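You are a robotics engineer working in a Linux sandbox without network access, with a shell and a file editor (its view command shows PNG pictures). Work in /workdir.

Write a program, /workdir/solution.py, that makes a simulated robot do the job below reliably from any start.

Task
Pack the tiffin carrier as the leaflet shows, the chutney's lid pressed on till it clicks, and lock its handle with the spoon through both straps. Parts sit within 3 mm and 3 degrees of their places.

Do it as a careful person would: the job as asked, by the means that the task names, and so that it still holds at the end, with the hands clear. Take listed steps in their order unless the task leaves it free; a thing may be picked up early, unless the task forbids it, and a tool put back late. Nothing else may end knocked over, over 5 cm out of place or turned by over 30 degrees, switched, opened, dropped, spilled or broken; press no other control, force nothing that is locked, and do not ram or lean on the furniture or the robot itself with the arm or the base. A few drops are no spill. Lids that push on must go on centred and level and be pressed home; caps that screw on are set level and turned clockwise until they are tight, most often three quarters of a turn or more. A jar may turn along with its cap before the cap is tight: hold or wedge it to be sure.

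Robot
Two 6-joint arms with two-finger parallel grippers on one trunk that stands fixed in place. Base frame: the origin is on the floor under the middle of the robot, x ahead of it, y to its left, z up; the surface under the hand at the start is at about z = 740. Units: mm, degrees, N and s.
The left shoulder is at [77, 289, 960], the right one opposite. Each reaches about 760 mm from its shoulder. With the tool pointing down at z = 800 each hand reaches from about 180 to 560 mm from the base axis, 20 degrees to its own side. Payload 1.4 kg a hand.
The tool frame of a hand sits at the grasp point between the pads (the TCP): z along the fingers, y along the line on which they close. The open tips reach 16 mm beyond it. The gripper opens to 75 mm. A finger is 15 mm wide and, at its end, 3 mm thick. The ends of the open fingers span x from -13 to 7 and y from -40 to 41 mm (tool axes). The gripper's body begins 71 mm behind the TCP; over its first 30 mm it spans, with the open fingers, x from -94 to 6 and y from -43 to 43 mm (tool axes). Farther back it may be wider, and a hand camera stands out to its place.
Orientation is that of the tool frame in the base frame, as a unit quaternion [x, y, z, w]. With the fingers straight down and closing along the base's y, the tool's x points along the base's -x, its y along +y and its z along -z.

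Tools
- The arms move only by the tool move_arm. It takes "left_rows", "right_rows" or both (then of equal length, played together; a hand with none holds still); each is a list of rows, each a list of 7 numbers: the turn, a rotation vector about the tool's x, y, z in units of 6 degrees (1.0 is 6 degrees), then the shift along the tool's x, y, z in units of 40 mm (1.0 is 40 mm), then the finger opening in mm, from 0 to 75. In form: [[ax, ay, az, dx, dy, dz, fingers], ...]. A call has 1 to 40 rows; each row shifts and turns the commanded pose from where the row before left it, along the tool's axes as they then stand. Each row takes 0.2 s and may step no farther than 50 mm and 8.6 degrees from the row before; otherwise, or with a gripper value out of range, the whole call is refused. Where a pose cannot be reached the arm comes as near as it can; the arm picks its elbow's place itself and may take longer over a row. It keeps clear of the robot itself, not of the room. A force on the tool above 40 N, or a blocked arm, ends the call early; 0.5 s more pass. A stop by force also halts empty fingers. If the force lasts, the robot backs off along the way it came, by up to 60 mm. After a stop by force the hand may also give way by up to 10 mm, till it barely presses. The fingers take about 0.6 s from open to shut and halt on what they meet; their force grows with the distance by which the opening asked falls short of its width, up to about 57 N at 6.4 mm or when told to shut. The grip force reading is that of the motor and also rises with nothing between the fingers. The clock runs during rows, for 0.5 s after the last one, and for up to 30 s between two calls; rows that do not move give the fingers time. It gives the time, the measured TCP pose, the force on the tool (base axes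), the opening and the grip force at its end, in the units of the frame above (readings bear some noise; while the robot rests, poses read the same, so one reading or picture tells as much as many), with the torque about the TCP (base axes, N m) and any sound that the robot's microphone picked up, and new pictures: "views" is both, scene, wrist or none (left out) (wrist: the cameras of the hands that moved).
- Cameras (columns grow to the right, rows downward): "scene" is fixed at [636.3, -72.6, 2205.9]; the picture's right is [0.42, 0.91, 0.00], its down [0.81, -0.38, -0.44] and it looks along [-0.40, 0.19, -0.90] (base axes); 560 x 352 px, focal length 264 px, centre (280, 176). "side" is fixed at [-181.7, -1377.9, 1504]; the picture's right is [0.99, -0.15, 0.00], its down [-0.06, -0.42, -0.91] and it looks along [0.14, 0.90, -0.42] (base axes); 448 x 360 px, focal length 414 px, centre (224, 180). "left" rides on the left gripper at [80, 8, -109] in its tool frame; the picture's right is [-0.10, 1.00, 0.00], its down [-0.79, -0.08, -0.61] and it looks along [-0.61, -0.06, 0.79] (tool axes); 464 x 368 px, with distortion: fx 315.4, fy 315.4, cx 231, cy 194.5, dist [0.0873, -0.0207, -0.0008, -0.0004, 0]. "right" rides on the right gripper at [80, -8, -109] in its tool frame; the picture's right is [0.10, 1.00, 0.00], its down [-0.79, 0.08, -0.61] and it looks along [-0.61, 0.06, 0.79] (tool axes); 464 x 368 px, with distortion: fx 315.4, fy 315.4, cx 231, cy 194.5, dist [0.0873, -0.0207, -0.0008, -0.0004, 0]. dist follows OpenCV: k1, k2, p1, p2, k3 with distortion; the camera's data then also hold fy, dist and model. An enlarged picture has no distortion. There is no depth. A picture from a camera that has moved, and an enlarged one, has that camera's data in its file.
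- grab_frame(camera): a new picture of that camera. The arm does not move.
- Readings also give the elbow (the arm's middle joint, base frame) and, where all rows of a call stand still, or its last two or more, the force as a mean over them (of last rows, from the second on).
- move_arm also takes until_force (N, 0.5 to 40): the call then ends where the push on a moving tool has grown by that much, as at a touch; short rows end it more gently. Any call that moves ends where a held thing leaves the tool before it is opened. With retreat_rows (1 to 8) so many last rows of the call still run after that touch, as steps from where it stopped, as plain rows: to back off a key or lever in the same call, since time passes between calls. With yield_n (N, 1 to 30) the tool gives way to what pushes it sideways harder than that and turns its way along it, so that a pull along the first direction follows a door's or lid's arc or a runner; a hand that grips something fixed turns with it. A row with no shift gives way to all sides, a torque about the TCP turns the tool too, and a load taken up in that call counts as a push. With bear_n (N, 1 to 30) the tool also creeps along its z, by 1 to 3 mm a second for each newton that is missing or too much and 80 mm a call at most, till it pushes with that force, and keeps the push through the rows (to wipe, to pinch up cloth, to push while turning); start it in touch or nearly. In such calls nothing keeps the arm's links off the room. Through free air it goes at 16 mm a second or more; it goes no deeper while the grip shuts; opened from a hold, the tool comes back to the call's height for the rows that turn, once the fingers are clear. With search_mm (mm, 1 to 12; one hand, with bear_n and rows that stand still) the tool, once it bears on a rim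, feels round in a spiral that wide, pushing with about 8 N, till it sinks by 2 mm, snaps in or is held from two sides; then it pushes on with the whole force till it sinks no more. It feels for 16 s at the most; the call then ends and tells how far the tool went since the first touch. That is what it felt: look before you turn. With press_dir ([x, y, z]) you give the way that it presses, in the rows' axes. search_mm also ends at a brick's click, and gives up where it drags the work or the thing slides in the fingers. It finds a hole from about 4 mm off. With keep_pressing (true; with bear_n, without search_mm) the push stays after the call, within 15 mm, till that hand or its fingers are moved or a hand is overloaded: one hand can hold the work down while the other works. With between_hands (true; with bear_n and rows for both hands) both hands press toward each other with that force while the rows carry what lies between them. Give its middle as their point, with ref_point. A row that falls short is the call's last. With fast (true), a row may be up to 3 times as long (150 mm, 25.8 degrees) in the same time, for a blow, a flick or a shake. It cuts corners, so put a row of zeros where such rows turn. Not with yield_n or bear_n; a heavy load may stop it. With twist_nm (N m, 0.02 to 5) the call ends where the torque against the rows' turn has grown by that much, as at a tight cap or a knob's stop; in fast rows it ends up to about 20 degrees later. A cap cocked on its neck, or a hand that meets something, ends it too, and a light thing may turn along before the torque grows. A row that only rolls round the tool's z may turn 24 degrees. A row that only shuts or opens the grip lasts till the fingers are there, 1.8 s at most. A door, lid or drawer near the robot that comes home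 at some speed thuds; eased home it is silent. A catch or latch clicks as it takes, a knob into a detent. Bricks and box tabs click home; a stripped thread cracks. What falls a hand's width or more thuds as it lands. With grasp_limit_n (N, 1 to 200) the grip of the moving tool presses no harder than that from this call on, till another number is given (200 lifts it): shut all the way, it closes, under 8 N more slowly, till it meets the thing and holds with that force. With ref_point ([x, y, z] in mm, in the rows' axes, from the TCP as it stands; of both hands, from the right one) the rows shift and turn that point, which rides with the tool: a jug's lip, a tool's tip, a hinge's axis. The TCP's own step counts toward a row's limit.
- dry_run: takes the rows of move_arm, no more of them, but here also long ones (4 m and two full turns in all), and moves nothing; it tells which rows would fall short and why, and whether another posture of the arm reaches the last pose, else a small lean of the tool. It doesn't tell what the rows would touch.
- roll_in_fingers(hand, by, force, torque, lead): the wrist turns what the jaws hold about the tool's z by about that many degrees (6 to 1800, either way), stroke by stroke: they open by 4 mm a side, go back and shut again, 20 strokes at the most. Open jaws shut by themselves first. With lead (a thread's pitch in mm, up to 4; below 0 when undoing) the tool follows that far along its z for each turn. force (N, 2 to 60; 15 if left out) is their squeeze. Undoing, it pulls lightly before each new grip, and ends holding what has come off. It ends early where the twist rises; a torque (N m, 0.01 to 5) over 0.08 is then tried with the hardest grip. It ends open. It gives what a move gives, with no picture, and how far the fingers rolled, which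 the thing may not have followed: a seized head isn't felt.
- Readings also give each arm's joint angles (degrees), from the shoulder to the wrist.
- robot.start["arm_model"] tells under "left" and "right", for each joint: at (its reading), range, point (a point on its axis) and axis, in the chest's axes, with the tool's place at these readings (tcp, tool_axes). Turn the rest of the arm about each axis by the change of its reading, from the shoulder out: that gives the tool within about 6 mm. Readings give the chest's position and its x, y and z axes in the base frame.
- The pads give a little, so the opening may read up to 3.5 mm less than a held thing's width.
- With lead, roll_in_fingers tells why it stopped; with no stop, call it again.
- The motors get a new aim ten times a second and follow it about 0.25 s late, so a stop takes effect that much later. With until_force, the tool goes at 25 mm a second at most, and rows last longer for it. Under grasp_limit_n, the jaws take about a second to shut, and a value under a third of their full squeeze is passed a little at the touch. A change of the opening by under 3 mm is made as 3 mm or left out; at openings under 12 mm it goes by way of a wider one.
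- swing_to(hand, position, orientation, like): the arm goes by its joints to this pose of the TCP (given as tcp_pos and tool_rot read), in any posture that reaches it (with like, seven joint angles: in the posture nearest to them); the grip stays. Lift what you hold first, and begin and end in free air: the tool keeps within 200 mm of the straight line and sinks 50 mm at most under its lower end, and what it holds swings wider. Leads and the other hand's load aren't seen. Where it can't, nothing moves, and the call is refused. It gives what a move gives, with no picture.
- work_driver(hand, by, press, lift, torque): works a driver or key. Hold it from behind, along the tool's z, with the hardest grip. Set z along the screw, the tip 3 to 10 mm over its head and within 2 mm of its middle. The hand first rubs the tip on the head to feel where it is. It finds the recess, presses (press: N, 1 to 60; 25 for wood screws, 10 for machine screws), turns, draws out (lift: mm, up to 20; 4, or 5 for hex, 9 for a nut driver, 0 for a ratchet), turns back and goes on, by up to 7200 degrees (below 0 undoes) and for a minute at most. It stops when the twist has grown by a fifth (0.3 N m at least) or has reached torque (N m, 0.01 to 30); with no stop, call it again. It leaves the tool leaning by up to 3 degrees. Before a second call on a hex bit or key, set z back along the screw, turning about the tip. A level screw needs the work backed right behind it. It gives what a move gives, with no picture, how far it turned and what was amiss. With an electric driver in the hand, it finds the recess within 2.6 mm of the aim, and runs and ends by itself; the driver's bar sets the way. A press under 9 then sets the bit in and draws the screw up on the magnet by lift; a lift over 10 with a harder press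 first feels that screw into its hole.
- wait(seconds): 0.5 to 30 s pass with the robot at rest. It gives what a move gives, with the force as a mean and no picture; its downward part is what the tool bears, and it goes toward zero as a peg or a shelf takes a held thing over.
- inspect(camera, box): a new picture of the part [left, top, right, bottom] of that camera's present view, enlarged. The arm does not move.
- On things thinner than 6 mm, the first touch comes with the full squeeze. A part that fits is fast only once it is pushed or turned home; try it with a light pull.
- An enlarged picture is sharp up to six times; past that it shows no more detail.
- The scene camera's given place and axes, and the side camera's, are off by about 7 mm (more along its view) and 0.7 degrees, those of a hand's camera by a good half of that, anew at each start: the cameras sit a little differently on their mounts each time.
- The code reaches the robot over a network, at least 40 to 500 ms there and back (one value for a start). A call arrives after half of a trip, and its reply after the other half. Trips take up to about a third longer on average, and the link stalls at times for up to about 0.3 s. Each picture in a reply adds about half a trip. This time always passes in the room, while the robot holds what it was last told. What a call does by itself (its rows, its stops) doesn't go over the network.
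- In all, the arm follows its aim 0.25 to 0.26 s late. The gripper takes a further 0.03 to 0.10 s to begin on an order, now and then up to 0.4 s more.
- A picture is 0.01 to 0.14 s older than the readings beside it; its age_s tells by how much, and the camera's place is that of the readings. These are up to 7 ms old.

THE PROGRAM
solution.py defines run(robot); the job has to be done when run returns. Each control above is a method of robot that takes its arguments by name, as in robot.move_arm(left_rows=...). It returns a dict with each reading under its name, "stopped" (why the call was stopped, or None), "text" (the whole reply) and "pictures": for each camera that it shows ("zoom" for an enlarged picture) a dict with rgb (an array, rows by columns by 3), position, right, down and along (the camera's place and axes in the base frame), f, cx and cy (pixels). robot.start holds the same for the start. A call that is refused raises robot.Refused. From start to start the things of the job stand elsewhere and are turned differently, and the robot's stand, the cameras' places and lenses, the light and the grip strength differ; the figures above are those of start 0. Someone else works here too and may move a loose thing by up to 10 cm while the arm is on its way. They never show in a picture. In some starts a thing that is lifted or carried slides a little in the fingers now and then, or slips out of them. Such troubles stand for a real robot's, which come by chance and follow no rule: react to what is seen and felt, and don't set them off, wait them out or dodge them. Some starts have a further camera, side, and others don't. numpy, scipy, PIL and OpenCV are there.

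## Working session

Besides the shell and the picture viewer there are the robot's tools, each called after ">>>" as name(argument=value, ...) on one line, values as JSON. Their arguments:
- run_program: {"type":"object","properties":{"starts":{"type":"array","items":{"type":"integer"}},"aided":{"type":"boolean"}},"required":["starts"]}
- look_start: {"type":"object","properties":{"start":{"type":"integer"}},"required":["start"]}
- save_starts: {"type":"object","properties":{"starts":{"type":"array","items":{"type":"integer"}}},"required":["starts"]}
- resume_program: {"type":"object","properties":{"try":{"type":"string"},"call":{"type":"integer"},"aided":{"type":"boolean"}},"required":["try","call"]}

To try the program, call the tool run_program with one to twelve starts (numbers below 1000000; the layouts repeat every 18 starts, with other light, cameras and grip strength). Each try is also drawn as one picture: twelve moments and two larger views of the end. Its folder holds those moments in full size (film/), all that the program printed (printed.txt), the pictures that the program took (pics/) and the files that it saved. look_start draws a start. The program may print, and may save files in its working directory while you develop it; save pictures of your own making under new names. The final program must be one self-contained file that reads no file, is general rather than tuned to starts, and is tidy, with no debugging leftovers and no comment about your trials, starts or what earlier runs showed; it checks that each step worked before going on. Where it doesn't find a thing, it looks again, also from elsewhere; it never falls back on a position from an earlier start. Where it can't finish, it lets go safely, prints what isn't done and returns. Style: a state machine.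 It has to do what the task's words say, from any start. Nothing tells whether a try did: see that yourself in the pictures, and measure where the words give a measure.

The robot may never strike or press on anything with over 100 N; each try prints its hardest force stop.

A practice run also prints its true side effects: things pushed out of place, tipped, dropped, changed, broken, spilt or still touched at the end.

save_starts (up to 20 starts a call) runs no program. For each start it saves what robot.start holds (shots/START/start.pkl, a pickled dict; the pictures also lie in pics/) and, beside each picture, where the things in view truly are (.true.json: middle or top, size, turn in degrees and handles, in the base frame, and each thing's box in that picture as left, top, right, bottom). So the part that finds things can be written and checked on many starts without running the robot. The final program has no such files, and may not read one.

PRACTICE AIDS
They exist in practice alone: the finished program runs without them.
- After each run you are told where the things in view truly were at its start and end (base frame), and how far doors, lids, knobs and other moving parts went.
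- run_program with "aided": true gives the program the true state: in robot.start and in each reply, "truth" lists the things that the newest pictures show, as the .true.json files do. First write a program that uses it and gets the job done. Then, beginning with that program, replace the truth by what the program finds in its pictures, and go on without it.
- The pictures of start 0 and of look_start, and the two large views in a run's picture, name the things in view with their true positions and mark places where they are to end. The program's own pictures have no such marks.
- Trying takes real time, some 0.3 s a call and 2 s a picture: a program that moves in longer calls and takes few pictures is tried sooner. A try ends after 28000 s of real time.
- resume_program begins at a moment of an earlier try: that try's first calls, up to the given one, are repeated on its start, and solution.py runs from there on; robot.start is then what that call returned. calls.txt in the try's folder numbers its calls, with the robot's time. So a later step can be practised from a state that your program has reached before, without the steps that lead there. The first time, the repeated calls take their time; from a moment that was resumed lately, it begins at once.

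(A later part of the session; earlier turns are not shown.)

>>> run_program(starts=[0,3,4,8,11,13])

```text
start 0: the program ran to its end; ended at 677 s after 292 calls; force stops 0; side effects: none; picture: runs/084_start0/film.png
truly, at the start (base frame, mm): carrier frame middle [400.0, 45.0, 824.0], turned -77.0 degrees; tiffin tin middle [242.0, 222.0, 763.0], turned 77.0 degrees; tiffin tin middle [258.0, 403.0, 763.0], turned 105.0 degrees; tiffin tin middle [424.0, 420.0, 763.0], turned 96.0 degrees; shallow tiffin lid middle [396.0, 254.0, 748.0], turned 90.0 degrees; fried paddu dumpling middle [223.0, -103.0, 757.0], turned -90.0 degrees; fried paddu dumpling middle [301.0, -208.0, 757.0], turned -8.0 degrees; fried paddu dumpling middle [393.0, -349.0, 753.0], turned -135.0 degrees; fried paddu dumpling middle [550.0, -273.0, 753.0], turned 15.0 degrees; small idli middle [297.0, -79.0, 754.0], turned 14.0 degrees; small idli middle [204.0, -273.0, 754.0], turned 3.0 degrees; small idli middle [391.0, -93.0, 754.0], turned -115.0 degrees; boondi laddu middle [376.0, -195.0, 759.0], turned 169.0 degrees; boondi laddu middle [503.0, -190.0, 755.0], turned 53.0 degrees; chutney cup middle [225.0, 79.0, 754.0], turned 62.0 degrees; carrier handle middle [558.0, 207.0, 763.0], turned 84.0 degrees
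truly, at the end (base frame, mm): carrier frame middle [400.0, 45.0, 824.0], turned -77.0 degrees; tiffin tin middle [399.0, 45.0, 767.0], turned 114.0 degrees; tiffin tin middle [258.0, 403.0, 763.0], turned 105.0 degrees; tiffin tin middle [400.0, 46.0, 809.0], turned 70.0 degrees; shallow tiffin lid middle [396.0, 254.0, 748.0], turned 90.0 degrees; fried paddu dumpling middle [223.0, -103.0, 757.0], turned -90.0 degrees; fried paddu dumpling middle [301.0, -208.0, 757.0], turned -8.0 degrees; fried paddu dumpling middle [393.0, -349.0, 753.0], turned -135.0 degrees; fried paddu dumpling middle [550.0, -273.0, 753.0], turned 15.0 degrees; small idli middle [297.0, -79.0, 754.0], turned 14.0 degrees; small idli middle [204.0, -273.0, 754.0], turned 3.0 degrees; small idli middle [391.0, -93.0, 754.0], turned -115.0 degrees; boondi laddu middle [376.0, -195.0, 759.0], turned 169.0 degrees; boondi laddu middle [503.0, -190.0, 755.0], turned 53.0 degrees; chutney cup middle [225.0, 79.0, 754.0], turned 62.0 degrees; carrier handle middle [657.0, 316.0, 763.0], turned 49.0 degrees

start 3: the program ran to its end; ended at 769 s after 351 calls; force stops 0; side effects: none; picture: runs/084_start3/film.png
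truly, at the start (base frame, mm): carrier frame middle [479.0, -60.0, 824.0], turned -101.0 degrees; tiffin tin middle [347.0, 101.0, 763.0], turned 86.0 degrees; tiffin tin middle [327.0, 260.0, 763.0], turned 80.0 degrees; tiffin tin middle [497.0, 312.0, 763.0], turned 102.0 degrees; shallow tiffin lid middle [502.0, 133.0, 748.0], turned 83.0 degrees; fried paddu dumpling middle [377.0, -216.0, 757.0], turned -18.0 degrees; fried paddu dumpling middle [376.0, -307.0, 757.0], turned -94.0 degrees; fried paddu dumpling middle [314.0, -379.0, 757.0], turned -13.0 degrees; fried paddu dumpling middle [394.0, -446.0, 753.0], turned 131.0 degrees; small idli middle [361.0, -111.0, 750.0], turned 1.0 degrees; small idli middle [394.0, -382.0, 754.0], turned 98.0 degrees; small idli middle [515.0, -195.0, 754.0], turned 161.0 degrees; boondi laddu middle [593.0, -413.0, 755.0], turned -156.0 degrees; boondi laddu middle [516.0, -404.0, 759.0], turned 54.0 degrees; chutney cup middle [321.0, -33.0, 754.0], turned -24.0 degrees; carrier handle middle [662.0, 201.0, 763.0], turned -86.0 degrees
truly, at the end (base frame, mm): carrier frame middle [475.0, -62.0, 824.0], turned -97.0 degrees; tiffin tin middle [475.0, -62.0, 767.0], turned 60.0 degrees; tiffin tin middle [475.0, -63.0, 809.0], turned -40.0 degrees; tiffin tin middle [497.0, 312.0, 763.0], turned 102.0 degrees; shallow tiffin lid middle [502.0, 133.0, 748.0], turned 83.0 degrees; fried paddu dumpling middle [377.0, -216.0, 757.0], turned -18.0 degrees; fried paddu dumpling middle [376.0, -307.0, 757.0], turned -94.0 degrees; fried paddu dumpling middle [314.0, -379.0, 757.0], turned -13.0 degrees; fried paddu dumpling middle [394.0, -446.0, 753.0], turned 131.0 degrees; small idli middle [361.0, -111.0, 750.0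], turned 1.0 degrees; small idli middle [394.0, -382.0, 754.0], turned 98.0 degrees; small idli middle [515.0, -195.0, 754.0], turned 161.0 degrees; boondi laddu middle [593.0, -413.0, 755.0], turned -156.0 degrees; boondi laddu middle [516.0, -404.0, 759.0], turned 54.0 degrees; chutney cup middle [321.0, -33.0, 754.0], turned -24.0 degrees; carrier handle middle [372.0, 141.0, 763.0], turned -58.0 degrees

start 4: the program ran to its end; ended at 1110 s after 447 calls; force stops 0; side effects: none; picture: runs/084_start4/film.png
truly, at the start (base frame, mm): carrier frame middle [466.0, 66.0, 824.0], turned -92.0 degrees; tiffin tin middle [351.0, 227.0, 763.0], turned 95.0 degrees; tiffin tin middle [341.0, 396.0, 763.0], turned 100.0 degrees; tiffin tin middle [508.0, 407.0, 763.0], turned 79.0 degrees; shallow tiffin lid middle [521.0, 228.0, 748.0], turned 96.0 degrees; fried paddu dumpling middle [340.0, -53.0, 755.0], turned -58.0 degrees; fried paddu dumpling middle [508.0, -262.0, 757.0], turned 59.0 degrees; fried paddu dumpling middle [328.0, -300.0, 757.0], turned -14.0 degrees; fried paddu dumpling middle [412.0, -64.0, 757.0], turned 44.0 degrees; small idli middle [423.0, -252.0, 754.0], turned 85.0 degrees; small idli middle [401.0, -320.0, 754.0], turned -83.0 degrees; small idli middle [487.0, -110.0, 754.0], turned 138.0 degrees; boondi laddu middle [489.0, -190.0, 759.0], turned 175.0 degrees; boondi laddu middle [598.0, -298.0, 755.0], turned 101.0 degrees; chutney cup middle [637.0, 7.0, 754.0], turned 81.0 degrees; carrier handle middle [646.0, 257.0, 763.0], turned 83.0 degrees
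truly, at the end (base frame, mm): carrier frame middle [466.0, 66.0, 824.0], turned -92.0 degrees; tiffin tin middle [466.0, 65.0, 809.0], turned -12.0 degrees; tiffin tin middle [465.0, 65.0, 767.0], turned -52.0 degrees; tiffin tin middle [508.0, 407.0, 763.0], turned 79.0 degrees; shallow tiffin lid middle [521.0, 228.0, 748.0], turned 96.0 degrees; fried paddu dumpling middle [340.0, -53.0, 755.0], turned -58.0 degrees; fried paddu dumpling middle [508.0, -262.0, 757.0], turned 59.0 degrees; fried paddu dumpling middle [328.0, -300.0, 757.0], turned -14.0 degrees; fried paddu dumpling middle [412.0, -64.0, 757.0], turned 44.0 degrees; small idli middle [423.0, -252.0, 754.0], turned 85.0 degrees; small idli middle [401.0, -320.0, 754.0], turned -83.0 degrees; small idli middle [487.0, -110.0, 754.0], turned 138.0 degrees; boondi laddu middle [489.0, -190.0, 759.0], turned 175.0 degrees; boondi laddu middle [598.0, -298.0, 755.0], turned 101.0 degrees; chutney cup middle [637.0, 7.0, 754.0], turned 81.0 degrees; carrier handle middle [357.0, 200.0, 752.0], turned -121.0 degrees

start 8: the program ran to its end; ended at 699 s after 319 calls; force stops 0; side effects: none; picture: runs/084_start8/film.png
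truly, at the start (base frame, mm): carrier frame middle [452.0, 80.0, 824.0], turned -93.0 degrees; tiffin tin middle [279.0, 251.0, 763.0], turned 104.0 degrees; tiffin tin middle [299.0, 444.0, 763.0], turned 68.0 degrees; tiffin tin middle [516.0, 524.0, 763.0], turned -7.0 degrees; shallow tiffin lid middle [484.0, 283.0, 748.0], turned 101.0 degrees; fried paddu dumpling middle [314.0, -15.0, 757.0], turned 147.0 degrees; fried paddu dumpling middle [305.0, -156.0, 757.0], turned 90.0 degrees; fried paddu dumpling middle [548.0, -241.0, 753.0], turned 8.0 degrees; fried paddu dumpling middle [614.0, 139.0, 753.0], turned 90.0 degrees; small idli middle [380.0, -143.0, 754.0], turned 63.0 degrees; small idli middle [465.0, -213.0, 754.0], turned -2.0 degrees; small idli middle [460.0, -32.0, 754.0], turned 109.0 degrees; boondi laddu middle [460.0, -143.0, 759.0], turned 174.0 degrees; boondi laddu middle [642.0, -224.0, 755.0], turned 76.0 degrees; chutney cup middle [305.0, 135.0, 754.0], turned -178.0 degrees; carrier handle middle [688.0, 378.0, 763.0], turned 0.0 degrees
truly, at the end (base frame, mm): carrier frame middle [452.0, 80.0, 824.0], turned -93.0 degrees; tiffin tin middle [453.0, 80.0, 767.0], turned -48.0 degrees; tiffin tin middle [453.0, 81.0, 809.0], turned 13.0 degrees; tiffin tin middle [516.0, 524.0, 763.0], turned -7.0 degrees; shallow tiffin lid middle [484.0, 283.0, 748.0], turned 101.0 degrees; fried paddu dumpling middle [314.0, -15.0, 757.0], turned 147.0 degrees; fried paddu dumpling middle [305.0, -156.0, 757.0], turned 90.0 degrees; fried paddu dumpling middle [548.0, -241.0, 753.0], turned 8.0 degrees; fried paddu dumpling middle [614.0, 139.0, 753.0], turned 90.0 degrees; small idli middle [380.0, -143.0, 754.0], turned 63.0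 degrees; small idli middle [465.0, -213.0, 754.0], turned -2.0 degrees; small idli middle [460.0, -32.0, 754.0], turned 109.0 degrees; boondi laddu middle [460.0, -143.0, 759.0], turned 174.0 degrees; boondi laddu middle [642.0, -224.0, 755.0], turned 76.0 degrees; chutney cup middle [305.0, 135.0, 754.0], turned -178.0 degrees; carrier handle middle [595.0, 401.0, 763.0], turned -30.0 degrees

start 11: the program ran to its end; ended at 1200 s after 468 calls; force stops 0; side effects: tf handle is still touched; picture: runs/084_start11/film.png
truly, at the start (base frame, mm): carrier frame middle [500.0, 10.0, 824.0], turned -108.0 degrees; tiffin tin middle [339.0, 142.0, 763.0], turned 89.0 degrees; tiffin tin middle [355.0, 292.0, 763.0], turned 80.0 degrees; tiffin tin middle [512.0, 355.0, 763.0], turned 83.0 degrees; shallow tiffin lid middle [550.0, 193.0, 748.0], turned 108.0 degrees; fried paddu dumpling middle [323.0, -156.0, 757.0], turned -84.0 degrees; fried paddu dumpling middle [323.0, -236.0, 757.0], turned -47.0 degrees; fried paddu dumpling middle [324.0, -316.0, 757.0], turned -10.0 degrees; fried paddu dumpling middle [504.0, -356.0, 757.0], turned -35.0 degrees; small idli middle [472.0, -132.0, 754.0], turned -61.0 degrees; small idli middle [417.0, -336.0, 754.0], turned -125.0 degrees; small idli middle [634.0, -354.0, 750.0], turned 63.0 degrees; boondi laddu middle [483.0, -235.0, 759.0], turned 175.0 degrees; boondi laddu middle [365.0, -67.0, 756.0], turned -62.0 degrees; chutney cup middle [294.0, 25.0, 754.0], turned 84.0 degrees; carrier handle middle [727.0, 256.0, 763.0], turned 6.0 degrees
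truly, at the end (base frame, mm): carrier frame middle [500.0, 10.0, 824.0], turned -108.0 degrees; tiffin tin middle [501.0, 10.0, 809.0], turned 7.0 degrees; tiffin tin middle [500.0, 10.0, 767.0], turned -61.0 degrees; tiffin tin middle [512.0, 355.0, 763.0], turned 83.0 degrees; shallow tiffin lid middle [550.0, 193.0, 748.0], turned 108.0 degrees; fried paddu dumpling middle [323.0, -156.0, 757.0], turned -84.0 degrees; fried paddu dumpling middle [323.0, -236.0, 757.0], turned -47.0 degrees; fried paddu dumpling middle [324.0, -316.0, 757.0], turned -10.0 degrees; fried paddu dumpling middle [504.0, -356.0, 757.0], turned -35.0 degrees; small idli middle [472.0, -132.0, 754.0], turned -61.0 degrees; small idli middle [417.0, -336.0, 754.0], turned -125.0 degrees; small idli middle [634.0, -354.0, 750.0], turned 63.0 degrees; boondi laddu middle [483.0, -235.0, 759.0], turned 175.0 degrees; boondi laddu middle [365.0, -67.0, 756.0], turned -62.0 degrees; chutney cup middle [294.0, 25.0, 754.0], turned 84.0 degrees; carrier handle middle [388.0, 149.0, 767.0], turned 0.0 degrees

start 13: the program ran to its end; ended at 1206 s after 491 calls; force stops 0; side effects: none; picture: runs/084_start13/film.png
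truly, at the start (base frame, mm): carrier frame middle [446.0, 111.0, 824.0], turned -111.0 degrees; tiffin tin middle [271.0, 255.0, 763.0], turned 91.0 degrees; tiffin tin middle [276.0, 402.0, 763.0], turned 95.0 degrees; tiffin tin middle [444.0, 423.0, 763.0], turned 97.0 degrees; shallow tiffin lid middle [437.0, 273.0, 748.0], turned 87.0 degrees; fried paddu dumpling middle [296.0, -102.0, 757.0], turned 91.0 degrees; fried paddu dumpling middle [297.0, -179.0, 757.0], turned -119.0 degrees; fried paddu dumpling middle [314.0, -256.0, 757.0], turned -91.0 degrees; fried paddu dumpling middle [380.0, -23.0, 757.0], turned -146.0 degrees; small idli middle [575.0, -272.0, 750.0], turned 57.0 degrees; small idli middle [390.0, -251.0, 754.0], turned 56.0 degrees; small idli middle [584.0, 183.0, 750.0], turned 91.0 degrees; boondi laddu middle [451.0, -149.0, 759.0], turned 174.0 degrees; boondi laddu middle [476.0, -297.0, 755.0], turned -179.0 degrees; chutney cup middle [297.0, 154.0, 754.0], turned 80.0 degrees; carrier handle middle [638.0, 393.0, 763.0], turned 60.0 degrees
truly, at the end (base frame, mm): carrier frame middle [446.0, 111.0, 824.0], turned -111.0 degrees; tiffin tin middle [271.0, 255.0, 763.0], turned 91.0 degrees; tiffin tin middle [446.0, 110.0, 809.0], turned -96.0 degrees; tiffin tin middle [445.0, 110.0, 767.0], turned 35.0 degrees; shallow tiffin lid middle [437.0, 273.0, 748.0], turned 87.0 degrees; fried paddu dumpling middle [296.0, -102.0, 757.0], turned 91.0 degrees; fried paddu dumpling middle [297.0, -179.0, 757.0], turned -119.0 degrees; fried paddu dumpling middle [314.0, -256.0, 757.0], turned -91.0 degrees; fried paddu dumpling middle [380.0, -23.0, 757.0], turned -146.0 degrees; small idli middle [575.0, -272.0, 750.0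], turned 57.0 degrees; small idli middle [390.0, -251.0, 754.0], turned 56.0 degrees; small idli middle [584.0, 183.0, 750.0], turned 91.0 degrees; boondi laddu middle [451.0, -149.0, 759.0], turned 174.0 degrees; boondi laddu middle [476.0, -297.0, 755.0], turned -179.0 degrees; chutney cup middle [297.0, 154.0, 754.0], turned 80.0 degrees; carrier handle middle [507.0, 382.0, 752.0], turned -3.0 degrees
```

```bash
cd /workdir; cat /tmp/t84.out; for d in runs/084_*; do echo $d; grep '##\|!!' $d/trace.txt | grep -v "MOVE tin" | cut -c1-150 | head -16; done
```

```text
13
runs/084_start0
262 ## found [468.2 402.4 751.8] tilt 103
264 ## MOVE handle l -1,0,8 60,0,-70 [595.9 293.7 785.] m-1.9 False
279 !! move_arm stopped in row 30 (left hand): the held thing left the tool; the commanded pose is now the measured one ['stopped in row 30 (left hand
279 !! Setback: the left arm was stopped: stopped in row 30 (left hand): the held thing left the tool; the commanded pose is now the measured one
292 ## found [656.3 314.6 761.2] tilt 0
runs/084_start11
218 !! Setback: the tin is not where it was
326 !! Setback: the tin is not to be seen
434 !! Setback: the tin is not to be seen
468 ## exc Traceback (most recent call last):
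runs/084_start13
331 ## found [180.3 -99 751.5] tilt 102
332 !! Setback: the handle is not where it was
417 ## found [185.6 -11.9 752.2] tilt 103
419 !! Setback: the handle is not where it was
491 ## found [362.4 -345.7 765.2] tilt 0
runs/084_start3
152 !! Setback: the tin is held up
162 !! Setback: the tin has slid in the fingers
303 ## found [347.7 118.5 752.8] tilt 103
305 ## MOVE handle l 1,0,-8 -60,0,70 [375.9 146.3 785.] m-1.8 False
351 ## found [370.8 143.7 763.] tilt 0
runs/084_start4
260 ## found [234.4 341 752.9] tilt 103
262 ## MOVE handle l -90,0,-8 -60,0,70 [655.9 366.3 785.] m-1.8 False
265 !! Setback: the handle is not where it was
351 ## found [212.6 420.7 753.2] tilt 102
352 ## MOVE handle l -90,0,-17 -90,0,60 [619 322.5 786.6] m-2.9 False
355 !! Setback: the handle is not where it was
445 ## found [214.4 396.5 751.9] tilt 103
runs/084_start8
104 !! Setback: the tin is not where it was
113 ## found [356.6 512.4 765.3] tilt 0
276 ## found [366.6 415.5 753.2] tilt 103
277 ## MOVE handle l 93,0,-8 -30,0,70 [592 408.4 785.] m-1.8 False
319 ## found [594.3 404.9 761.6] tilt 0
```

```bash
cd /workdir; awk '$1>=195 && $1<=232' runs/084_start11/trace.txt | cut -c1-190 | head -70; tail -8 runs/084_start11/trace.txt | cut -c1-200; cat dev/sf.py
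```

```text
195 F17 frame [64] [500.9 11 739.2] d [-0.5 1.7 -0.4 0 0 0.1] sup 1.00 seen 0.45 [0.3 0.6 0.7 0 0 0.2]
195 F18 frame [65] [501 9 739.3] d [-0.4 -0.3 -0.2 0 0 -0.] sup 0.98 seen 0.57 [1.1 0.3 0.4 0 0 0.3]
195 F19 tin [64, 65] [500.1 10.7 916.4] d [-0.1 0.2 -0.6 -0.3 0.3 0.2] sup 0.99 seen 1.32 [1 0.3 0.4 0.4 0.1 1.]
199 settle l [442.9 6.3 958.2] [-0.2 -0.4 -1.2 0 0.1 0.3] F [-0.7 0.7 -0.7]
200 settle l [442.8 6 937.8] [0 0.3 0.6 0 0 0.1] F [6.1 -4.8 0.5]
201 settle l [442.8 6.1 918.7] [0.1 0.5 0.8 0 0 0.1] F [5.1 -3.6 1.5]
203 settle l [442.9 6.2 899.5] [-0.6 -0.1 0.1 -0.3 0.2 -0.3] F [0 -0.4 -0.2]
205 settle l [442.9 6.3 880.4] [-0.4 -0.2 0.9 -0.1 0.2 -0.2] F [0 0.1 -2.4]
206 settle l [442.9 6.3 880.4] [0 0.3 0.9 0.1 0.1 -0.1] F [2 -0.9 -1.]
207 settle l [442.9 6.3 871.9] [-0.1 -0.5 1.1 -0.1 0 0.1] F [-0.2 -0.7 0.4]
207 -- release
208 fingers l (13,) 12.8 0.0
209 settle l [442.7 5.9 895.7] [-0.5 -0.1 -1.1 0.1 0.1 0.] F [0.1 1 -2.2]
210 settle l [442.8 5.9 918.4] [-0.2 -0.7 1.3 -0.1 -0.1 -0.] F [-0.9 0.8 -2.]
211 settle l [442.8 5.9 941.1] [-0.7 0.1 -2.5 0 0 0.] F [-4.6 2.9 -2.6]
212 settle l [442.8 5.8 963.9] [-1 0 -0.8 0.1 0.1 -0.1] F [-5.6 4 -2.3]
214 fingers l (75,) 74.6 0.0
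214 -- choose
214 -- check
218 F20 frame [66] [500.8 8.9 739.4] d [-0.6 -0.3 -0.1 0 0 0.1] sup 0.99 seen 0.59 [0.2 0.4 0.5 0 0 0.1]
218 F21 frame [67] [500.4 9.9 739.2] d [-0.4 1 -0.2 0 0 -0.2] sup 0.98 seen 0.62 [0.1 0.3 0.4 0 0 0.1]
218 F22 frame [66, 67] [500.8 8.9 739.4] d [0 0 0 0 0 -0.1] sup 0.99 seen 1.21 [0.1 0.1 0 0 0 0.1]
218 F23 tin [66, 67] [502.1 8.3 828.] d [1.3 -0.2 1 -0.3 -1.3 0.] sup 0.37 seen 1.48 [0.2 0.2 0.4 0.5 0.5 0.]
218 F24 tin [66, 67] [484.7 -13.2 821.7] d [-16.1 -21.6 -5.4 -6 1.5 0.1] sup 0.47 seen 1.49 [0.2 0.3 0.4 0.4 0.6 0.]
218 !! Setback: the tin is not where it was
218 -- recover
218 -- choose
218 -- search
230 F25 tin [72, 71, 73] [502 9 828.1] d [1.1 0.1 1 0 0 0.] sup 0.39 seen 2.08 [0.1 0.1 0.2 0 0 0.]
230 F26 tin [72, 71, 73] [501 9.4 829.6] d [0.1 0.5 2.5 2.1 2.6 0.] sup 0.41 seen 2.03 [0.2 0.1 0.2 0.3 0.3 0.]
230 F27 tin [71, 72, 73] [436.8 20.9 859.6] d [-5.5 -0.7 2.6 0 0 0.] sup 0.31 seen 0.84 [0.2 0.2 0.2 0 0 0.]
230 F28 tin [71, 72, 73] [451.4 21.8 859.7] d [9.1 0.2 2.7 -3.9 -16.2 0.1] sup 0.36 seen 0.75 [0.3 0.3 0.4 0.3 0.5 0.]
230 F29 tin [72, 71, 73] [479.4 9.9 826.8] d [1.1 3.2 -0.2 0 0 0.] sup 0.32 seen 1.74 [0.2 0.2 0.3 0 0 0.]
230 F30 tin [72, 71, 73] [474.7 -0.1 822.3] d [-3.6 -6.8 -4.7 -9.1 7 -0.] sup 0.38 seen 1.75 [0.2 0.2 0.3 0.3 0.3 0.]
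230 F31 tin [71, 72, 73] [475.2 11.1 836.1] d [2.9 4.5 -1 0 0 -0.] sup 0.34 seen 1.54 [0.1 0.2 0.3 0 0 0.]
230 F32 tin [71, 72, 73] [466.5 -2.6 833.8] d [-5.8 -9.3 -3.2 -11.5 9 -0.1] sup 0.40 seen 1.57 [0.2 0.1 0.3 0.3 0.3 0.]
230 F33 tin [72, 71, 73] [499.6 -26.3 854.7] d [-2.8 -6 -2.4 0 0 -0.] sup 0.29 seen 1.05 [0.2 0.2 0.2 0 0 0.]
230 F34 tin [72, 71, 73] [496.7 -27 855.2] d [-5.7 -6.7 -1.8 -3.2 4.6 -0.] sup 0.31 seen 1.08 [0.3 0.2 0.4 0.5 0.3 0.]
465 settle l [384.8 133.2 806.4] [0.7 -0.4 1.1 -0.4 -0.1 -0.] F [0.5 0.1 1.]
466 settle l [384.6 133.4 786.7] [0.4 -0.1 0.3 -0.6 -0.5 0.2] F [0.3 -1 0.4]
467 settle l [384.6 133.4 786.7] [0.1 0 0.2 -0.1 -0.1 -0.5] F [-0.3 0.9 -1.7]
468 settle l [384.6 133.4 778.2] [0.2 0.9 -0.3 0.1 -0.1 0.] F [-1.7 2.6 0.6]
468 ## exc Traceback (most recent call last):
 File "<string>", line 18, in <module>
IndexError: list index out of range

"""sf.py RUN F3 F5 12 ... [-cN] : shows fits (overlay) and plain views"""
from dv import *
run=sys.argv[1];arms,V=load(run);F=fits(run);ims=[];lab=[];cols=3;k=1.2;gam=.7
for a in sys.argv[2:]:
    if a[:2]=='-c': cols=int(a[2:])
    elif a[:2]=='-k': k=float(a[2:])
    elif a[:2]=='-g': gam=float(a[2:])
for a in sys.argv[2:]:
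    if a[0]=='F':
        f=F[int(a[1:])]
        for n in f['views']: ims.append(overlay(V[n],shape_of(f),f['pose'],k,[Thing(ALLSH[s],p) for s,p in f['others'] if s in ALLSH]));lab.append(f'{a} v{n}')
    elif a[0]!='-': ims.append(cv2.resize(V[int(a)].rgb,None,fx=k,fy=k,interpolation=cv2.INTER_CUBIC));lab.append(a)
show(ims,min(cols,len(ims)),labels=lab,gamma=gam)
```

```bash
cd /workdir; awk '$1>=250 && $1<=262' runs/084_start4/trace.txt | grep handle | cut -c1-150 | head -40; echo; awk '$1>=230 && $1<=332' runs/084_start13/trace.txt | grep 'handle\|--' | cut -c1-150 | head -50
```

```text
260 F28 handle [72, 73, 74] [523.7 120 742.3] d [-4.3 -7.9 0.3 0 0 -4.7] sup 0.00 seen 0.00 [0.6 0.5 0.7 0 0 0.6]
260 F29 handle [72, 73, 74] [529.2 120.4 739.6] d [1.2 -7.5 -2.4 -2.3 -0.1 -2.9] sup 0.00 seen 0.00 [0.9 1.1 1 1.9 1.6 1.4]
260 F30 handle [72, 74, 73] [471.5 376 757.9] d [-4.7 4 0.7 0 0 0.3] sup 0.53 seen 1.21 [0.8 1.1 0.8 0 0 0.8]
260 F31 handle [72, 74, 73] [478.4 372 758.1] d [2.2 0 0.9 1 -0.1 -0.2] sup 0.53 seen 1.25 [0.8 1.1 0.9 1.4 1.1 1.1]
260 F32 handle [73, 72, 74] [434.8 313.6 756.8] d [-1 3.8 -0.5 0 0 -0.2] sup 0.38 seen 1.28 [0.5 0.4 0.4 0 0 0.5]
260 F33 handle [73, 72, 74] [437.3 313.7 761.1] d [1.5 3.9 3.9 -4 6.7 3.4] sup 0.40 seen 1.20 [0.5 0.4 0.4 0.8 0.7 0.3]
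260 F34 handle [74, 73, 72] [285.6 340.5 757.3] d [-0.5 -0.4 0.1 0 0 0.2] sup 0.23 seen 0.91 [0.5 1.1 0.9 0 0 0.7]
260 F35 handle [74, 73, 72] [286.1 340.2 757.4] d [0 -0.7 0.1 1.6 1.4 -0.2] sup 0.25 seen 0.91 [0.6 1.1 1.2 1.5 1.7 0.7]
260 F36 handle [74, 73, 72] [211.5 340.8 758.] d [-0.4 -0.1 0.8 0 0 0.5] sup 0.80 seen 0.87 [0.7 2 1.3 0 0 0.2]
260 F37 handle [74, 73, 72] [211 339.5 757.6] d [-0.9 -1.5 0.4 2.4 1.4 -0.6] sup 0.83 seen 0.87 [0.7 2.1 1.4 0.5 1 0.3]
260 F38 handle [74, 73, 72] [255 293.3 743.8] d [-6 0.4 1.8 0 0 -1.2] sup 0.21 seen 1.39 [0.6 1.2 1 0 0 0.6]
260 F39 handle [74, 73, 72] [253.4 292.8 739.7] d [-7.6 -0.1 -2.3 4.4 7.7 -2.2] sup 0.23 seen 1.39 [0.6 1.1 1.3 1.3 1.2 0.9]
260 F40 handle [74, 72, 73] [430.2 370.6 744.7] d [-1.8 2.7 2.7 0 0 2.2] sup 0.32 seen 1.21 [0.8 1.5 1 0 0 1.]
260 F41 handle [74, 72, 73] [431.1 364.5 744.6] d [-0.9 -3.5 2.6 -4.3 -0.1 -0.4] sup 0.36 seen 1.51 [0.7 0.9 0.7 1.2 1.1 1.1]
262 ## MOVE handle l -90,0,-8 -60,0,70 [655.9 366.3 785.] m-1.8 False

238 F26 handle [70] [612.6 378.3 797.3] d [-0.1 0.6 -0.8 0.4 0.3 -0.1] sup 0.99 seen 0.38 [0.1 0.1 0.3 0.2 0.2 0.1]
238 -- bring
240 F27 handle [71] [511 410.7 811.3] d [0 0 0 0 -0.1 0.1] sup 0.96 seen 0.38 [0.1 0.1 0.2 0.1 0.2 0.1]
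240 -- lower
246 -- release
251 -- choose
251 -- search
257 F28 handle [73, 74, 72] [521.4 220.8 757.] d [0.5 4.3 -0.2 0 0 -3.3] sup 0.48 seen 0.76 [0.6 0.4 0.9 0 0 0.5]
257 F29 handle [73, 74, 72] [520.5 218.3 756.] d [-0.4 1.8 -1.2 -6.7 0.5 -0.3] sup 0.59 seen 0.71 [0.6 0.4 1 1 1.2 0.5]
257 F30 handle [74, 73, 72] [454.7 183.1 759.7] d [1.6 -3.2 2.5 0 0 0.8] sup 0.44 seen 0.20 [0.9 1.8 1.9 0 0 0.7]
257 F31 handle [74, 73, 72] [454.3 183.8 758.6] d [1.2 -2.5 1.4 2.3 -0.1 0.3] sup 0.47 seen 0.20 [1 2.1 2.1 3.3 3.6 0.7]
257 F32 handle [73, 72, 74] [678.2 305.4 760.8] d [2.8 -3.9 3.6 0 0 0.3] sup 0.21 seen 0.62 [0.9 1.3 1 0 0 1.1]
257 F33 handle [73, 72, 74] [679.2 302.7 763.2] d [3.8 -6.6 6 6.1 -1.9 -0.7] sup 0.21 seen 0.58 [0.9 1.4 1.6 2 1.7 1.3]
257 F34 handle [73, 74, 72] [348.2 243.5 757.6] d [-6.9 -2.3 0.4 0 0 0.7] sup 0.62 seen 0.07 [0.9 2.9 2.5 0 0 1.]
257 F35 handle [73, 74, 72] [350.6 242.1 757.6] d [-4.6 -3.7 0.4 1.9 0.5 4.5] sup 0.74 seen 0.08 [1.1 2.8 2.5 3.8 3.9 0.9]
257 F36 handle [73, 74, 72] [369.5 204.5 756.7] d [2.8 1.9 -0.5 0 0 -0.4] sup 0.57 seen 0.17 [0.5 1.8 1.9 0 0 0.7]
257 F37 handle [73, 74, 72] [369.6 204.1 757.1] d [2.9 1.4 -0.1 -1.2 -0.3 -0.2] sup 0.54 seen 0.16 [0.5 1.9 2 1.6 3.5 0.8]
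257 F38 handle [74, 73, 72] [642.3 598 760.4] d [4.4 3.5 3.1 0 0 1.7] sup 0.50 seen 0.16 [0.8 2.3 1.6 0 0 1.3]
257 F39 handle [74, 73, 72] [646.6 591 756.] d [8.7 -3.5 -1.2 5 5.8 -3.8] sup 0.75 seen 0.12 [0.9 2.4 1.7 2.1 3.4 1.5]
257 F40 handle [74, 73, 72] [571.6 571.3 763.4] d [1.5 6.9 6.2 0 0 -3.3] sup 0.37 seen 0.56 [0.6 2.3 1.5 0 0 0.5]
257 F41 handle [74, 73, 72] [567.3 571.2 764.2] d [-2.8 6.9 7 2.1 -0.9 0.8] sup 0.47 seen 0.50 [0.6 2.3 1.5 0.8 0.9 0.7]
263 F42 handle [75, 77, 76] [448.3 110.5 883.6] d [2.6 -1.6 -2.4 0 0 0.4] sup 0.34 seen 1.78 [0.2 0.3 0.4 0 0 0.3]
263 F43 handle [75, 77, 76] [448 110.5 886.2] d [2.3 -1.6 0.3 -4 -2.6 1.6] sup 0.37 seen 1.76 [0.2 0.3 0.3 0.4 0.5 0.3]
263 F44 handle [75, 76, 77] [408 127.5 918.2] d [-1 4.1 2.3 0 0 1.] sup 0.37 seen 1.60 [0.1 0.2 0.3 0 0 0.2]
263 F45 handle [75, 76, 77] [407.5 124.5 917.] d [-1.6 1.1 1 -5 0.1 2.3] sup 0.37 seen 1.59 [0.2 0.2 0.3 0.5 0.4 0.2]
263 F46 handle [75, 77, 76] [455.7 122.7 893.6] d [1.7 2.4 -2.3 0 0 -2.4] sup 0.33 seen 1.98 [0.2 0.2 0.3 0 0 0.3]
263 F47 handle [75, 77, 76] [456.1 121.2 893.5] d [2.1 0.8 -2.4 -1.1 -1.7 -3.5] sup 0.37 seen 2.00 [0.2 0.2 0.3 0.6 0.3 0.3]
263 F48 handle [75, 77, 76] [455.4 121.2 885.9] d [1.4 0.8 0 0 0 -2.] sup 0.35 seen 2.17 [0.2 0.2 0.3 0 0 0.3]
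263 F49 handle [75, 77, 76] [456.6 122.3 887.2] d [2.6 1.9 1.2 2.1 -4.9 -2.4] sup 0.37 seen 2.13 [0.2 0.2 0.3 0.6 0.3 0.3]
263 F50 handle [75, 77, 76] [452.7 116.8 907.7] d [1.7 -3.6 1.7 0 0 -1.] sup 0.36 seen 1.96 [0.2 0.2 0.3 0 0 0.3]
263 F51 handle [75, 77, 76] [453.2 115.9 907.9] d [2.2 -4.5 1.9 -4.1 -2.2 -1.1] sup 0.37 seen 1.95 [0.2 0.2 0.3 0.5 0.4 0.3]
263 F52 handle [77, 75, 76] [451.3 121 918.3] d [-5.7 -2.4 2.3 0 0 0.5] sup 0.36 seen 1.85 [0.2 0.2 0.3 0 0 0.2]
263 F53 handle [77, 75, 76] [452 119.4 915.4] d [-5 -4 -0.5 1 3.6 -0.2] sup 0.39 seen 1.92 [0.2 0.2 0.3 0.4 0.4 0.3]
263 F54 handle [75, 76, 77] [411.6 129.7 903.] d [5.5 3.3 -2.9 0 0 2.8] sup 0.41 seen 1.62 [0.2 0.2 0.3 0 0 0.2]
263 F55 handle [75, 76, 77] [412.8 116.6 904.8] d [6.8 -9.8 -1.2 -5.1 -9.9 -0.3] sup 0.33 seen 1.73 [0.2 0.2 0.3 0.5 0.5 0.2]
324 F56 handle [105, 106, 104] [218.5 -130.4 755.] d [8.4 1.2 -2.2 0 0 0.9] sup 0.21 seen 0.79 [0.4 0.4 0.9 0 0 0.8]
324 F57 handle [105, 106, 104] [219.6 -126.8 753.7] d [9.5 4.7 -3.5 -0.3 5.7 -1.7] sup 0.30 seen 0.75 [0.3 0.4 0.9 1.7 1 0.7]
324 F58 handle [106, 105, 104] [182.3 -70.8 758.6] d [2.4 -7.1 1.4 0 0 2.5] sup 0.15 seen 0.30 [2.7 1.4 0.8 0 0 1.]
324 F59 handle [106, 105, 104] [182.3 -70.8 757.6] d [2.4 -7 0.4 -1.2 0 2.4] sup 0.13 seen 0.30 [2.7 1.4 1.3 3.4 3 1.]
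324 F60 handle [105, 106, 104] [194.3 -277.1 741.9] d [2.3 -8.4 -0.1 0 0 0.7] sup 0.52 seen 2.46 [0.2 0.4 0.5 0 0 0.3]
324 F61 handle [105, 106, 104] [194.2 -271 744.7] d [2.2 -2.3 2.7 3.3 -5.4 0.6] sup 0.52 seen 2.49 [0.2 0.4 0.5 0.4 0.7 0.3]
324 F62 handle [106, 104, 105] [266.2 -107.9 757.7] d [1.9 -2.9 0.5 0 0 -2.] sup 0.47 seen 0.82 [0.4 0.4 0.5 0 0 0.4]
324 F63 handle [106, 104, 105] [265 -106.2 760.1] d [0.7 -1.3 2.9 2.8 -7.2 0.1] sup 0.53 seen 0.73 [0.4 0.4 1.1 1.5 0.9 0.6]
324 F64 handle [106, 105, 104] [191.7 -113.3 757.3] d [0 7.1 0.1 0 0 -3.4] sup 0.24 seen 0.84 [0.4 0.6 0.8 0 0 0.8]
324 F65 handle [106, 105, 104] [186.5 -109.5 760.1] d [-5.2 10.9 2.8 -9.9 -3.1 -5.3] sup 0.37 seen 0.87 [0.6 0.5 1.2 1.1 0.9 0.7]
324 F66 handle [105, 104, 106] [235.2 -279.8 760.8] d [3.2 -4.1 3.6 0 0 -3.2] sup 0.62 seen 2.35 [0.2 0.6 0.6 0 0 0.2]
324 F67 handle [105, 104, 106] [235.1 -277.8 761.3] d [3.1 -2 4.1 5.1 -1.2 -1.9] sup 0.64 seen 2.29 [0.2 0.7 0.5 0.7 0.8 0.3]
324 F68 handle [105, 106, 104] [161.9 -275.6 754.1] d [4 4 -3.2 0 0 -0.5] sup 0.57 seen 2.02 [0.3 0.4 0.4 0 0 0.3]
324 F69 handle [105, 106, 104] [162.3 -282.2 758.4] d [4.4 -2.6 1.1 -1.8 5.2 -2.6] sup 0.61 seen 2.00 [0.3 0.4 0.4 0.5 0.8 0.3]
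331 F70 handle [109, 107, 108] [377.8 -429.8 742.2] d [5.8 2.3 0.2 0 0 0.3] sup 0.56 seen 0.33 [1.4 1.5 1.7 0 0 0.8]
```

```bash
cd /workdir; tail -n +60 dev/dv.py; cat src/e_fit.py; for s in 0 3 8; do grep handle runs/084_start$s/trace.txt | grep 'sup 0.[89]\|sup 1\|##\|!!' | cut -c1-140; done; awk '$1>=270 && $1<=282' runs/084_start0/trace.txt | cut -c1-150
```

```text
    return arms,room
def hpr(T):
    h,r,p=Rotation.from_matrix(T[:3,:3]@FINGERS_DOWN).as_euler('ZXY',degrees=True);return [round(h),round(-p),round(r)]
def rundir(run): return glob.glob(f'/workdir/runs/{run}*')[0]
def fits(run): return pickle.load(open(rundir(run)+'/fits.pkl','rb'))
ALLSH={s.name:s for s in vars(lib).values() if isinstance(s,Shape)}
def shape_of(f): return ALLSH[f['shape']]
def refit_log(f,V,shape=None,guess=None,spread=None):
    vs=[V[n] for n in f['views']]
    for v in vs:
        if 'screening' not in v.__dict__: v.screening=[STAND]+[Thing(Hand(w),h) for w,h in getattr(v,'scr',[])]
    g=f['guess'] if guess is None else guess
    r=Fit(shape or shape_of(f),g,vs,f['spread'] if spread is None else spread,[Thing(ALLSH[s],p) for s,p in f['others'] if s in ALLSH],f['axes']);r.d=twist_between(g,r.pose);return r
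def past_hand(view, margin):
    """Mask of the pixels that the camera's own hand does not cover."""
    mask = np.ones(view.rgb.shape[:2], np.uint8)
    solids = [finger[i:i + 2] for finger in finger_corners(view.width) for i in range(len(FINGER) - 1)]
    for corners in solids + [grid([-94, 9], [-64, 64], [-63, -90])]:
        pixels = view.project(transform(view.hand, corners.reshape(-1, 3)))
        cv2.fillConvexPoly(mask, cv2.convexHull(np.int32(pixels)), 0)
    return cv2.erode(mask, np.ones((2 * margin + 1,) * 2, np.uint8)) > 0


# ----------------------------------------------------------------------------------------------
# Fitting outlines to pictures
# ----------------------------------------------------------------------------------------------

class EdgeProfiles:
    """Edge strength across each visible point of a thing's outline, in some views.

    The unknowns are the thing's shift and turn in some axes and its size, in units of their spread."""

    def __init__(self, shape, at, views, spread, axes, others, reach):
        rows, self.outline = [], []
        for view in views:
            eye = view.pose[:3, 3]
            points, tangents = shape.outline(transform(inverse(at), eye))
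            points, tangents = transform(at, points), tangents @ at[:3, :3].T
            pixels = view.project(points)
            seen = view.shows(pixels, 4)
            seen[seen] = in_sight([Thing(shape, at), *others, *view.screening], points[seen], eye)
            self.outline.append(len(points))
            points, tangents, pixels = points[seen], tangents[seen], pixels[seen]
            ways = unit(view.project(points + 0.1 * tangents) - pixels)
            normals = ways[:, ::-1] * [1, -1]
            by_shift = np.stack([np.sum((view.project(points + 0.1 * e) - pixels) * normals, 1) * 10
                                 for e in np.eye(3)], 1)
            by_turn = np.radians(np.cross(points - axes[:3, 3], by_shift))
            motion = np.c_[by_shift @ axes[:3, :3], by_turn @ axes[:3, :3]] * spread
            growth = np.sum((points - transform(at, shape.middle)) * by_shift, 1) * (0.005 if shape.soft else 0.001)
            rows.append((view, pixels, ways, normals, np.c_[motion, growth]))
        self.motion = np.vstack([row[-1] for row in rows])
        self.half = int(np.clip(reach * length(self.motion).max(initial=0), 0, 110)) + 8
        across, beside = np.arange(-self.half - 1, self.half + 2), np.arange(-3, 4, 1.5)
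        strengths = []
        for view, pixels, ways, normals, _ in rows:
            spots = pixels[:, None] + normals[:, None] * across[:, None]
            colours = np.mean([view.colours(spots + s * ways[:, None]) for s in beside], axis=0)
            usable = view.shows(spots)
            strengths.append(length(colours[:, 2:] - colours[:, :-2]) * usable[:, 1:-1] / view.grain)
        slope = np.vstack(strengths)
        before, after = np.roll(slope, 1, 1), np.roll(slope, -1, 1)
        self.peaks = np.where((slope > before) & (slope >= after), slope**2 / (slope**2 + 25), 0)
        self.peaks *= (slope > 2.2) * (0.6 + 0.4 * slope / (slope + 15))
        bend = np.minimum(before + after - 2 * slope, -1e-6)
        self.offsets = across[1:-1] + np.clip((before - after) / (2 * bend), -0.5, 0.5)

    def search(self, rng):
        """The unknowns that bring most points near edges, by narrowing down random guesses."""
        guesses, blur = rng.uniform(-2, 2, (2500, 7)), np.inf
        starts = np.arange(len(self.peaks)) * self.peaks.shape[1] + self.half
        for _ in range(9):
            moves = np.float32(guesses) @ np.float32(self.motion.T)
            blur = np.clip(0.16 * np.median(moves.std(0)), 0.8, blur)
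            field = ndimage.gaussian_filter1d(ndimage.maximum_filter1d(self.peaks, 2 * int(blur) + 1), blur)
            scores = field.ravel()[starts + np.clip(np.rint(moves), -self.half, self.half).astype(int)].mean(1)
            best = guesses[np.argsort(-scores * (1 - 0.004 * np.sum(guesses**2, 1)))[:40]]
            parents, first, second = best[rng.integers(0, 40, (3, 700))]
            guesses = np.r_[best, parents + 0.45 * (first - second)]
        return best[0]

    def nearest(self, values, tolerance):
        """For each point its miss of the best edge close by, and that edge's worth."""
        misses = self.offsets - (self.motion @ values)[:, None]
        worth = self.peaks * np.exp(-0.5 * (misses / tolerance) ** 2)
        index = np.arange(len(worth)), worth.argmax(1)
        return misses[index], worth[index]

    def refine(self, values, prior, tolerances):
        for tolerance in tolerances:
            misses, worth = self.nearest(values, tolerance)
            weighted = self.motion.T * worth * min(1, 60 / len(worth))
            self.normal = weighted @ self.motion + np.eye(7)
            values = values + np.linalg.solve(self.normal, weighted @ misses + prior - values)
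        return values


class Fit:
    """A shape's pose in some views, sought within twice the spread (mm and degrees) of a guess.

    support is the share of its visible outline that lies on edges, and doubt is the pose's spread."""

    def __init__(self, shape, guess, views, spread, others=(), axes=None):
        spread = np.maximum(spread, 1e-3)
        axes = pose(at=transform(guess, shape.middle)) if axes is None else axes
        self.pose, self.support, self.doubt, self.seen = guess, 0.0, spread, 0.0
        total, rng = np.zeros(7), np.random.default_rng(0)
        for reach in (3, 0, 0):
            edges = EdgeProfiles(shape, self.pose, views, spread, axes, others, reach)
            self.seen = len(edges.peaks) / np.mean(edges.outline)
            if len(edges.peaks) < 12:
                self.support = self.seen = 0.0
                return
            values = edges.refine(edges.search(rng) if reach else np.zeros(7), -total, (2, 2, 1.5, 1.5, 1.2, 1.2))
            total[:6] += values[:6]
            twist = values[:6] * spread
            self.pose = axes @ nudged(np.eye(4), twist) @ inverse(axes) @ self.pose
            axes = axes @ shift(*twist[:3])
            self.support = np.mean(edges.nearest(values, 1.2)[1] > 0.12)
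            self.doubt = spread * np.sqrt(np.diag(np.linalg.inv(edges.normal)))[:6]


218 F24 handle [68] [556.8 206.8 738.8] d [0.9 0.2 -0.2 0 0 0.2] sup 0.98 seen 0.50 [0.1 0.3 0.4 0 0 0.1]
221 F25 handle [69] [557.3 206.1 738.8] d [0.5 -0.7 0 0 0 -0.1] sup 1.00 seen 0.50 [0.1 0.3 0.4 0 0 0.1]
234 F26 handle [70] [549.5 198.4 803.8] d [-0.4 0.1 0.2 -0.1 0.9 0.1] sup 0.95 seen 0.25 [0.2 0.1 0.4 0.2 0.4 0.1]
236 F27 handle [71] [467.9 427.4 810.3] d [-0.4 0 0.3 0.5 0 0.2] sup 0.94 seen 0.24 [0.2 0.1 0.3 0.2 0.3 0.1]
262 F32 handle [72, 74, 73] [468.6 425.3 756.9] d [-4.9 5.3 -0.4 0 0 -4.] sup 0.91 seen 2.35 [0.2 0.2 0.3 0 0 0.2]
264 ## MOVE handle l -1,0,8 60,0,-70 [595.9 293.7 785.] m-1.9 False
267 F41 handle [75] [466.1 425.7 756.1] d [-2.5 0.3 -0.7 0 0 -0.2] sup 0.88 seen 0.46 [0.2 0.1 0.4 0 0 0.2]
269 F42 handle [76] [466.4 425.6 756.] d [0.4 0 -0.1 0 0 -0.] sup 0.87 seen 0.45 [0.2 0.1 0.4 0 0 0.2]
278 F43 handle [77] [466.2 418.7 819.1] d [0.3 -0.2 -0.1 -0.2 0.2 0.2] sup 0.80 seen 0.33 [0.1 0.1 0.3 0.3 0.3 0.1]
278 F44 handle [77] [466.1 418.7 819.1] d [0.2 -0.2 -0.1 -0.1 0.5 0.3] sup 0.84 seen 0.33 [0.2 0.1 0.4 0.3 0.4 0.2]
278 F45 handle [77] [466.6 418.4 820.] d [0.7 -0.5 0.8 0.1 -0.9 -0.3] sup 0.85 seen 0.33 [0.2 0.2 0.5 0.4 0.4 0.2]
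292 F46 handle [79, 80, 78] [656.3 314.6 737.7] d [-0.4 -0.1 -4.3 0 0 0.8] sup 0.97 seen 1.90 [0.2 0.2 0.2 0 0 0.3]
265 F38 handle [74] [661 204.4 738.2] d [0 0.4 0.2 0 0 -0.2] sup 0.92 seen 0.46 [0.2 0.3 0.4 0 0 0.2]
267 F39 handle [75] [661.3 204.9 738.4] d [0.3 0.5 0.2 0 0 0.7] sup 0.94 seen 0.45 [0.2 0.3 0.4 0 0 0.2]
277 F40 handle [76] [636.6 211.4 797.6] d [-1.2 0 0 0.1 1 0.3] sup 0.94 seen 0.29 [0.2 0.1 0.4 0.2 0.3 0.1]
279 F41 handle [77] [348.5 91.3 811.4] d [0.1 0 -0.3 0.2 -0.1 0.1] sup 0.94 seen 0.29 [0.1 0.1 0.3 0.2 0.2 0.1]
303 F44 handle [80, 78, 79] [348.1 95.5 757.9] d [-4 -3.9 0.7 0 0 3.9] sup 0.94 seen 2.17 [0.2 0.2 0.2 0 0 0.2]
305 ## MOVE handle l 1,0,-8 -60,0,70 [375.9 146.3 785.] m-1.8 False
308 F55 handle [81] [346.6 94.7 756.3] d [-1.4 -0.8 -1.6 0 0 -0.2] sup 0.91 seen 0.47 [0.2 0.1 0.5 0 0 0.2]
310 F56 handle [82] [347.7 94.3 755.4] d [1 -0.4 -0.9 0 0 -0.1] sup 0.87 seen 0.51 [0.2 0.1 0.4 0 0 0.2]
323 F58 handle [83] [349.1 100.6 820.3] d [2 -0.4 1.6 -1.1 -0.2 0.5] sup 0.88 seen 0.39 [0.2 0.2 0.5 0.3 0.4 0.2]
325 F59 handle [84] [373.9 139.7 803.8] d [-0.1 -0.3 0.1 -0.1 0.2 -0.1] sup 0.83 seen 0.39 [0.1 0.1 0.2 0.3 0.2 0.1]
325 F60 handle [84] [373.5 139.5 804.] d [-0.5 -0.4 0.3 -0.1 0.2 -0.3] sup 0.82 seen 0.39 [0.2 0.2 0.5 0.4 0.5 0.2]
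325 F61 handle [84] [373.2 139 804.5] d [-0.8 -0.9 0.8 -0.7 -0.4 0.] sup 0.89 seen 0.40 [0.2 0.2 0.5 0.4 0.4 0.2]
351 F62 handle [85, 87, 86] [370.8 143.7 739.5] d [1.6 -1.9 -2.5 0 0 -0.3] sup 0.98 seen 2.41 [0.1 0.2 0.2 0 0 0.2]
236 F27 handle [72] [685.4 382.8 737.1] d [-0.3 0 -1.5 0 0 -0.3] sup 0.99 seen 0.46 [0.6 0.1 0.4 0 0 0.1]
241 F28 handle [73] [687.1 382.7 737.2] d [2.1 0 -0.1 0 0 0.1] sup 0.96 seen 0.51 [0.3 0.1 0.3 0 0 0.1]
253 F29 handle [74] [655.9 372.8 791.6] d [0.4 0.1 -0.6 0 0.1 0.1] sup 0.97 seen 0.41 [0.1 0.1 0.3 0.2 0.3 0.1]
255 F31 handle [75] [402.3 418.5 809.2] d [0.3 -0.4 -2.6 -0.5 1.9 -0.2] sup 0.97 seen 0.40 [0.1 0.2 0.3 0.2 0.4 0.2]
276 F36 handle [78, 77, 76] [389.5 416.6 758.2] d [-0.5 -6.5 1 0 0 -0.3] sup 0.92 seen 2.42 [0.2 0.2 0.3 0 0 0.2]
277 ## MOVE handle l 93,0,-8 -30,0,70 [592 408.4 785.] m-1.8 False
280 F45 handle [79] [391.1 414.6 757.1] d [1.5 -2 -1.2 0 0 -0.8] sup 0.90 seen 0.56 [0.2 0.2 0.4 0 0 0.2]
289 F48 handle [81] [385.8 415.8 821.] d [0.1 -0.1 -0.3 0.1 -0.2 0.1] sup 0.88 seen 0.42 [0.1 0.1 0.3 0.3 0.3 0.1]
292 F49 handle [82] [592 402.8 805.2] d [-0.3 -0.5 0.1 -0.9 0.5 0.1] sup 0.91 seen 0.42 [0.1 0.1 0.2 0.3 0.2 0.1]
319 F50 handle [83, 84, 85] [594.3 404.9 738.1] d [1.6 -0.7 -3.9 0 0 0.4] sup 0.98 seen 2.45 [0.2 0.2 0.2 0 0 0.2]
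270 settle l [462.8 386.3 772.1] [0.2 -0.7 0.8 -0.1 -0.1 -0.2] F [0.7 -0.2 2.]
272 settle l [463.1 387.3 757.7] [0.1 -0.1 -0.3 0 0 -0.1] F [1.8 0.4 -0.7]
272 settle l [463.1 387.3 757.7] [0.1 -0.1 -0.3 0 0 -0.1] F [1.8 0.4 -0.7]
273 fingers l (8, 200) 16.9 55.9
276 settle l [463.1 384.4 796.5] [0.9 -0.8 0 0 0.1 -0.] F [4 0.6 -2.3]
277 settle l [463 381.6 822.5] [-0.2 -1 -1.9 -0.1 0.3 -0.1] F [-0.8 1.3 -2.8]
278 F43 handle [77] [466.2 418.7 819.1] d [0.3 -0.2 -0.1 -0.2 0.2 0.2] sup 0.80 seen 0.33 [0.1 0.1 0.3 0.3 0.3 0.1]
278 F44 handle [77] [466.1 418.7 819.1] d [0.2 -0.2 -0.1 -0.1 0.5 0.3] sup 0.84 seen 0.33 [0.2 0.1 0.4 0.3 0.4 0.2]
278 F45 handle [77] [466.6 418.4 820.] d [0.7 -0.5 0.8 0.1 -0.9 -0.3] sup 0.85 seen 0.33 [0.2 0.2 0.5 0.4 0.4 0.2]
278 -- bring
279 !! move_arm stopped in row 30 (left hand): the held thing left the tool; the commanded pose is now the measured one ['stopped in row 30 (left hand
279 !! Setback: the left arm was stopped: stopped in row 30 (left hand): the held thing left the tool; the commanded pose is now the measured one
279 -- recover
282 fingers l (8.0, 200) 7.0 0.2
```

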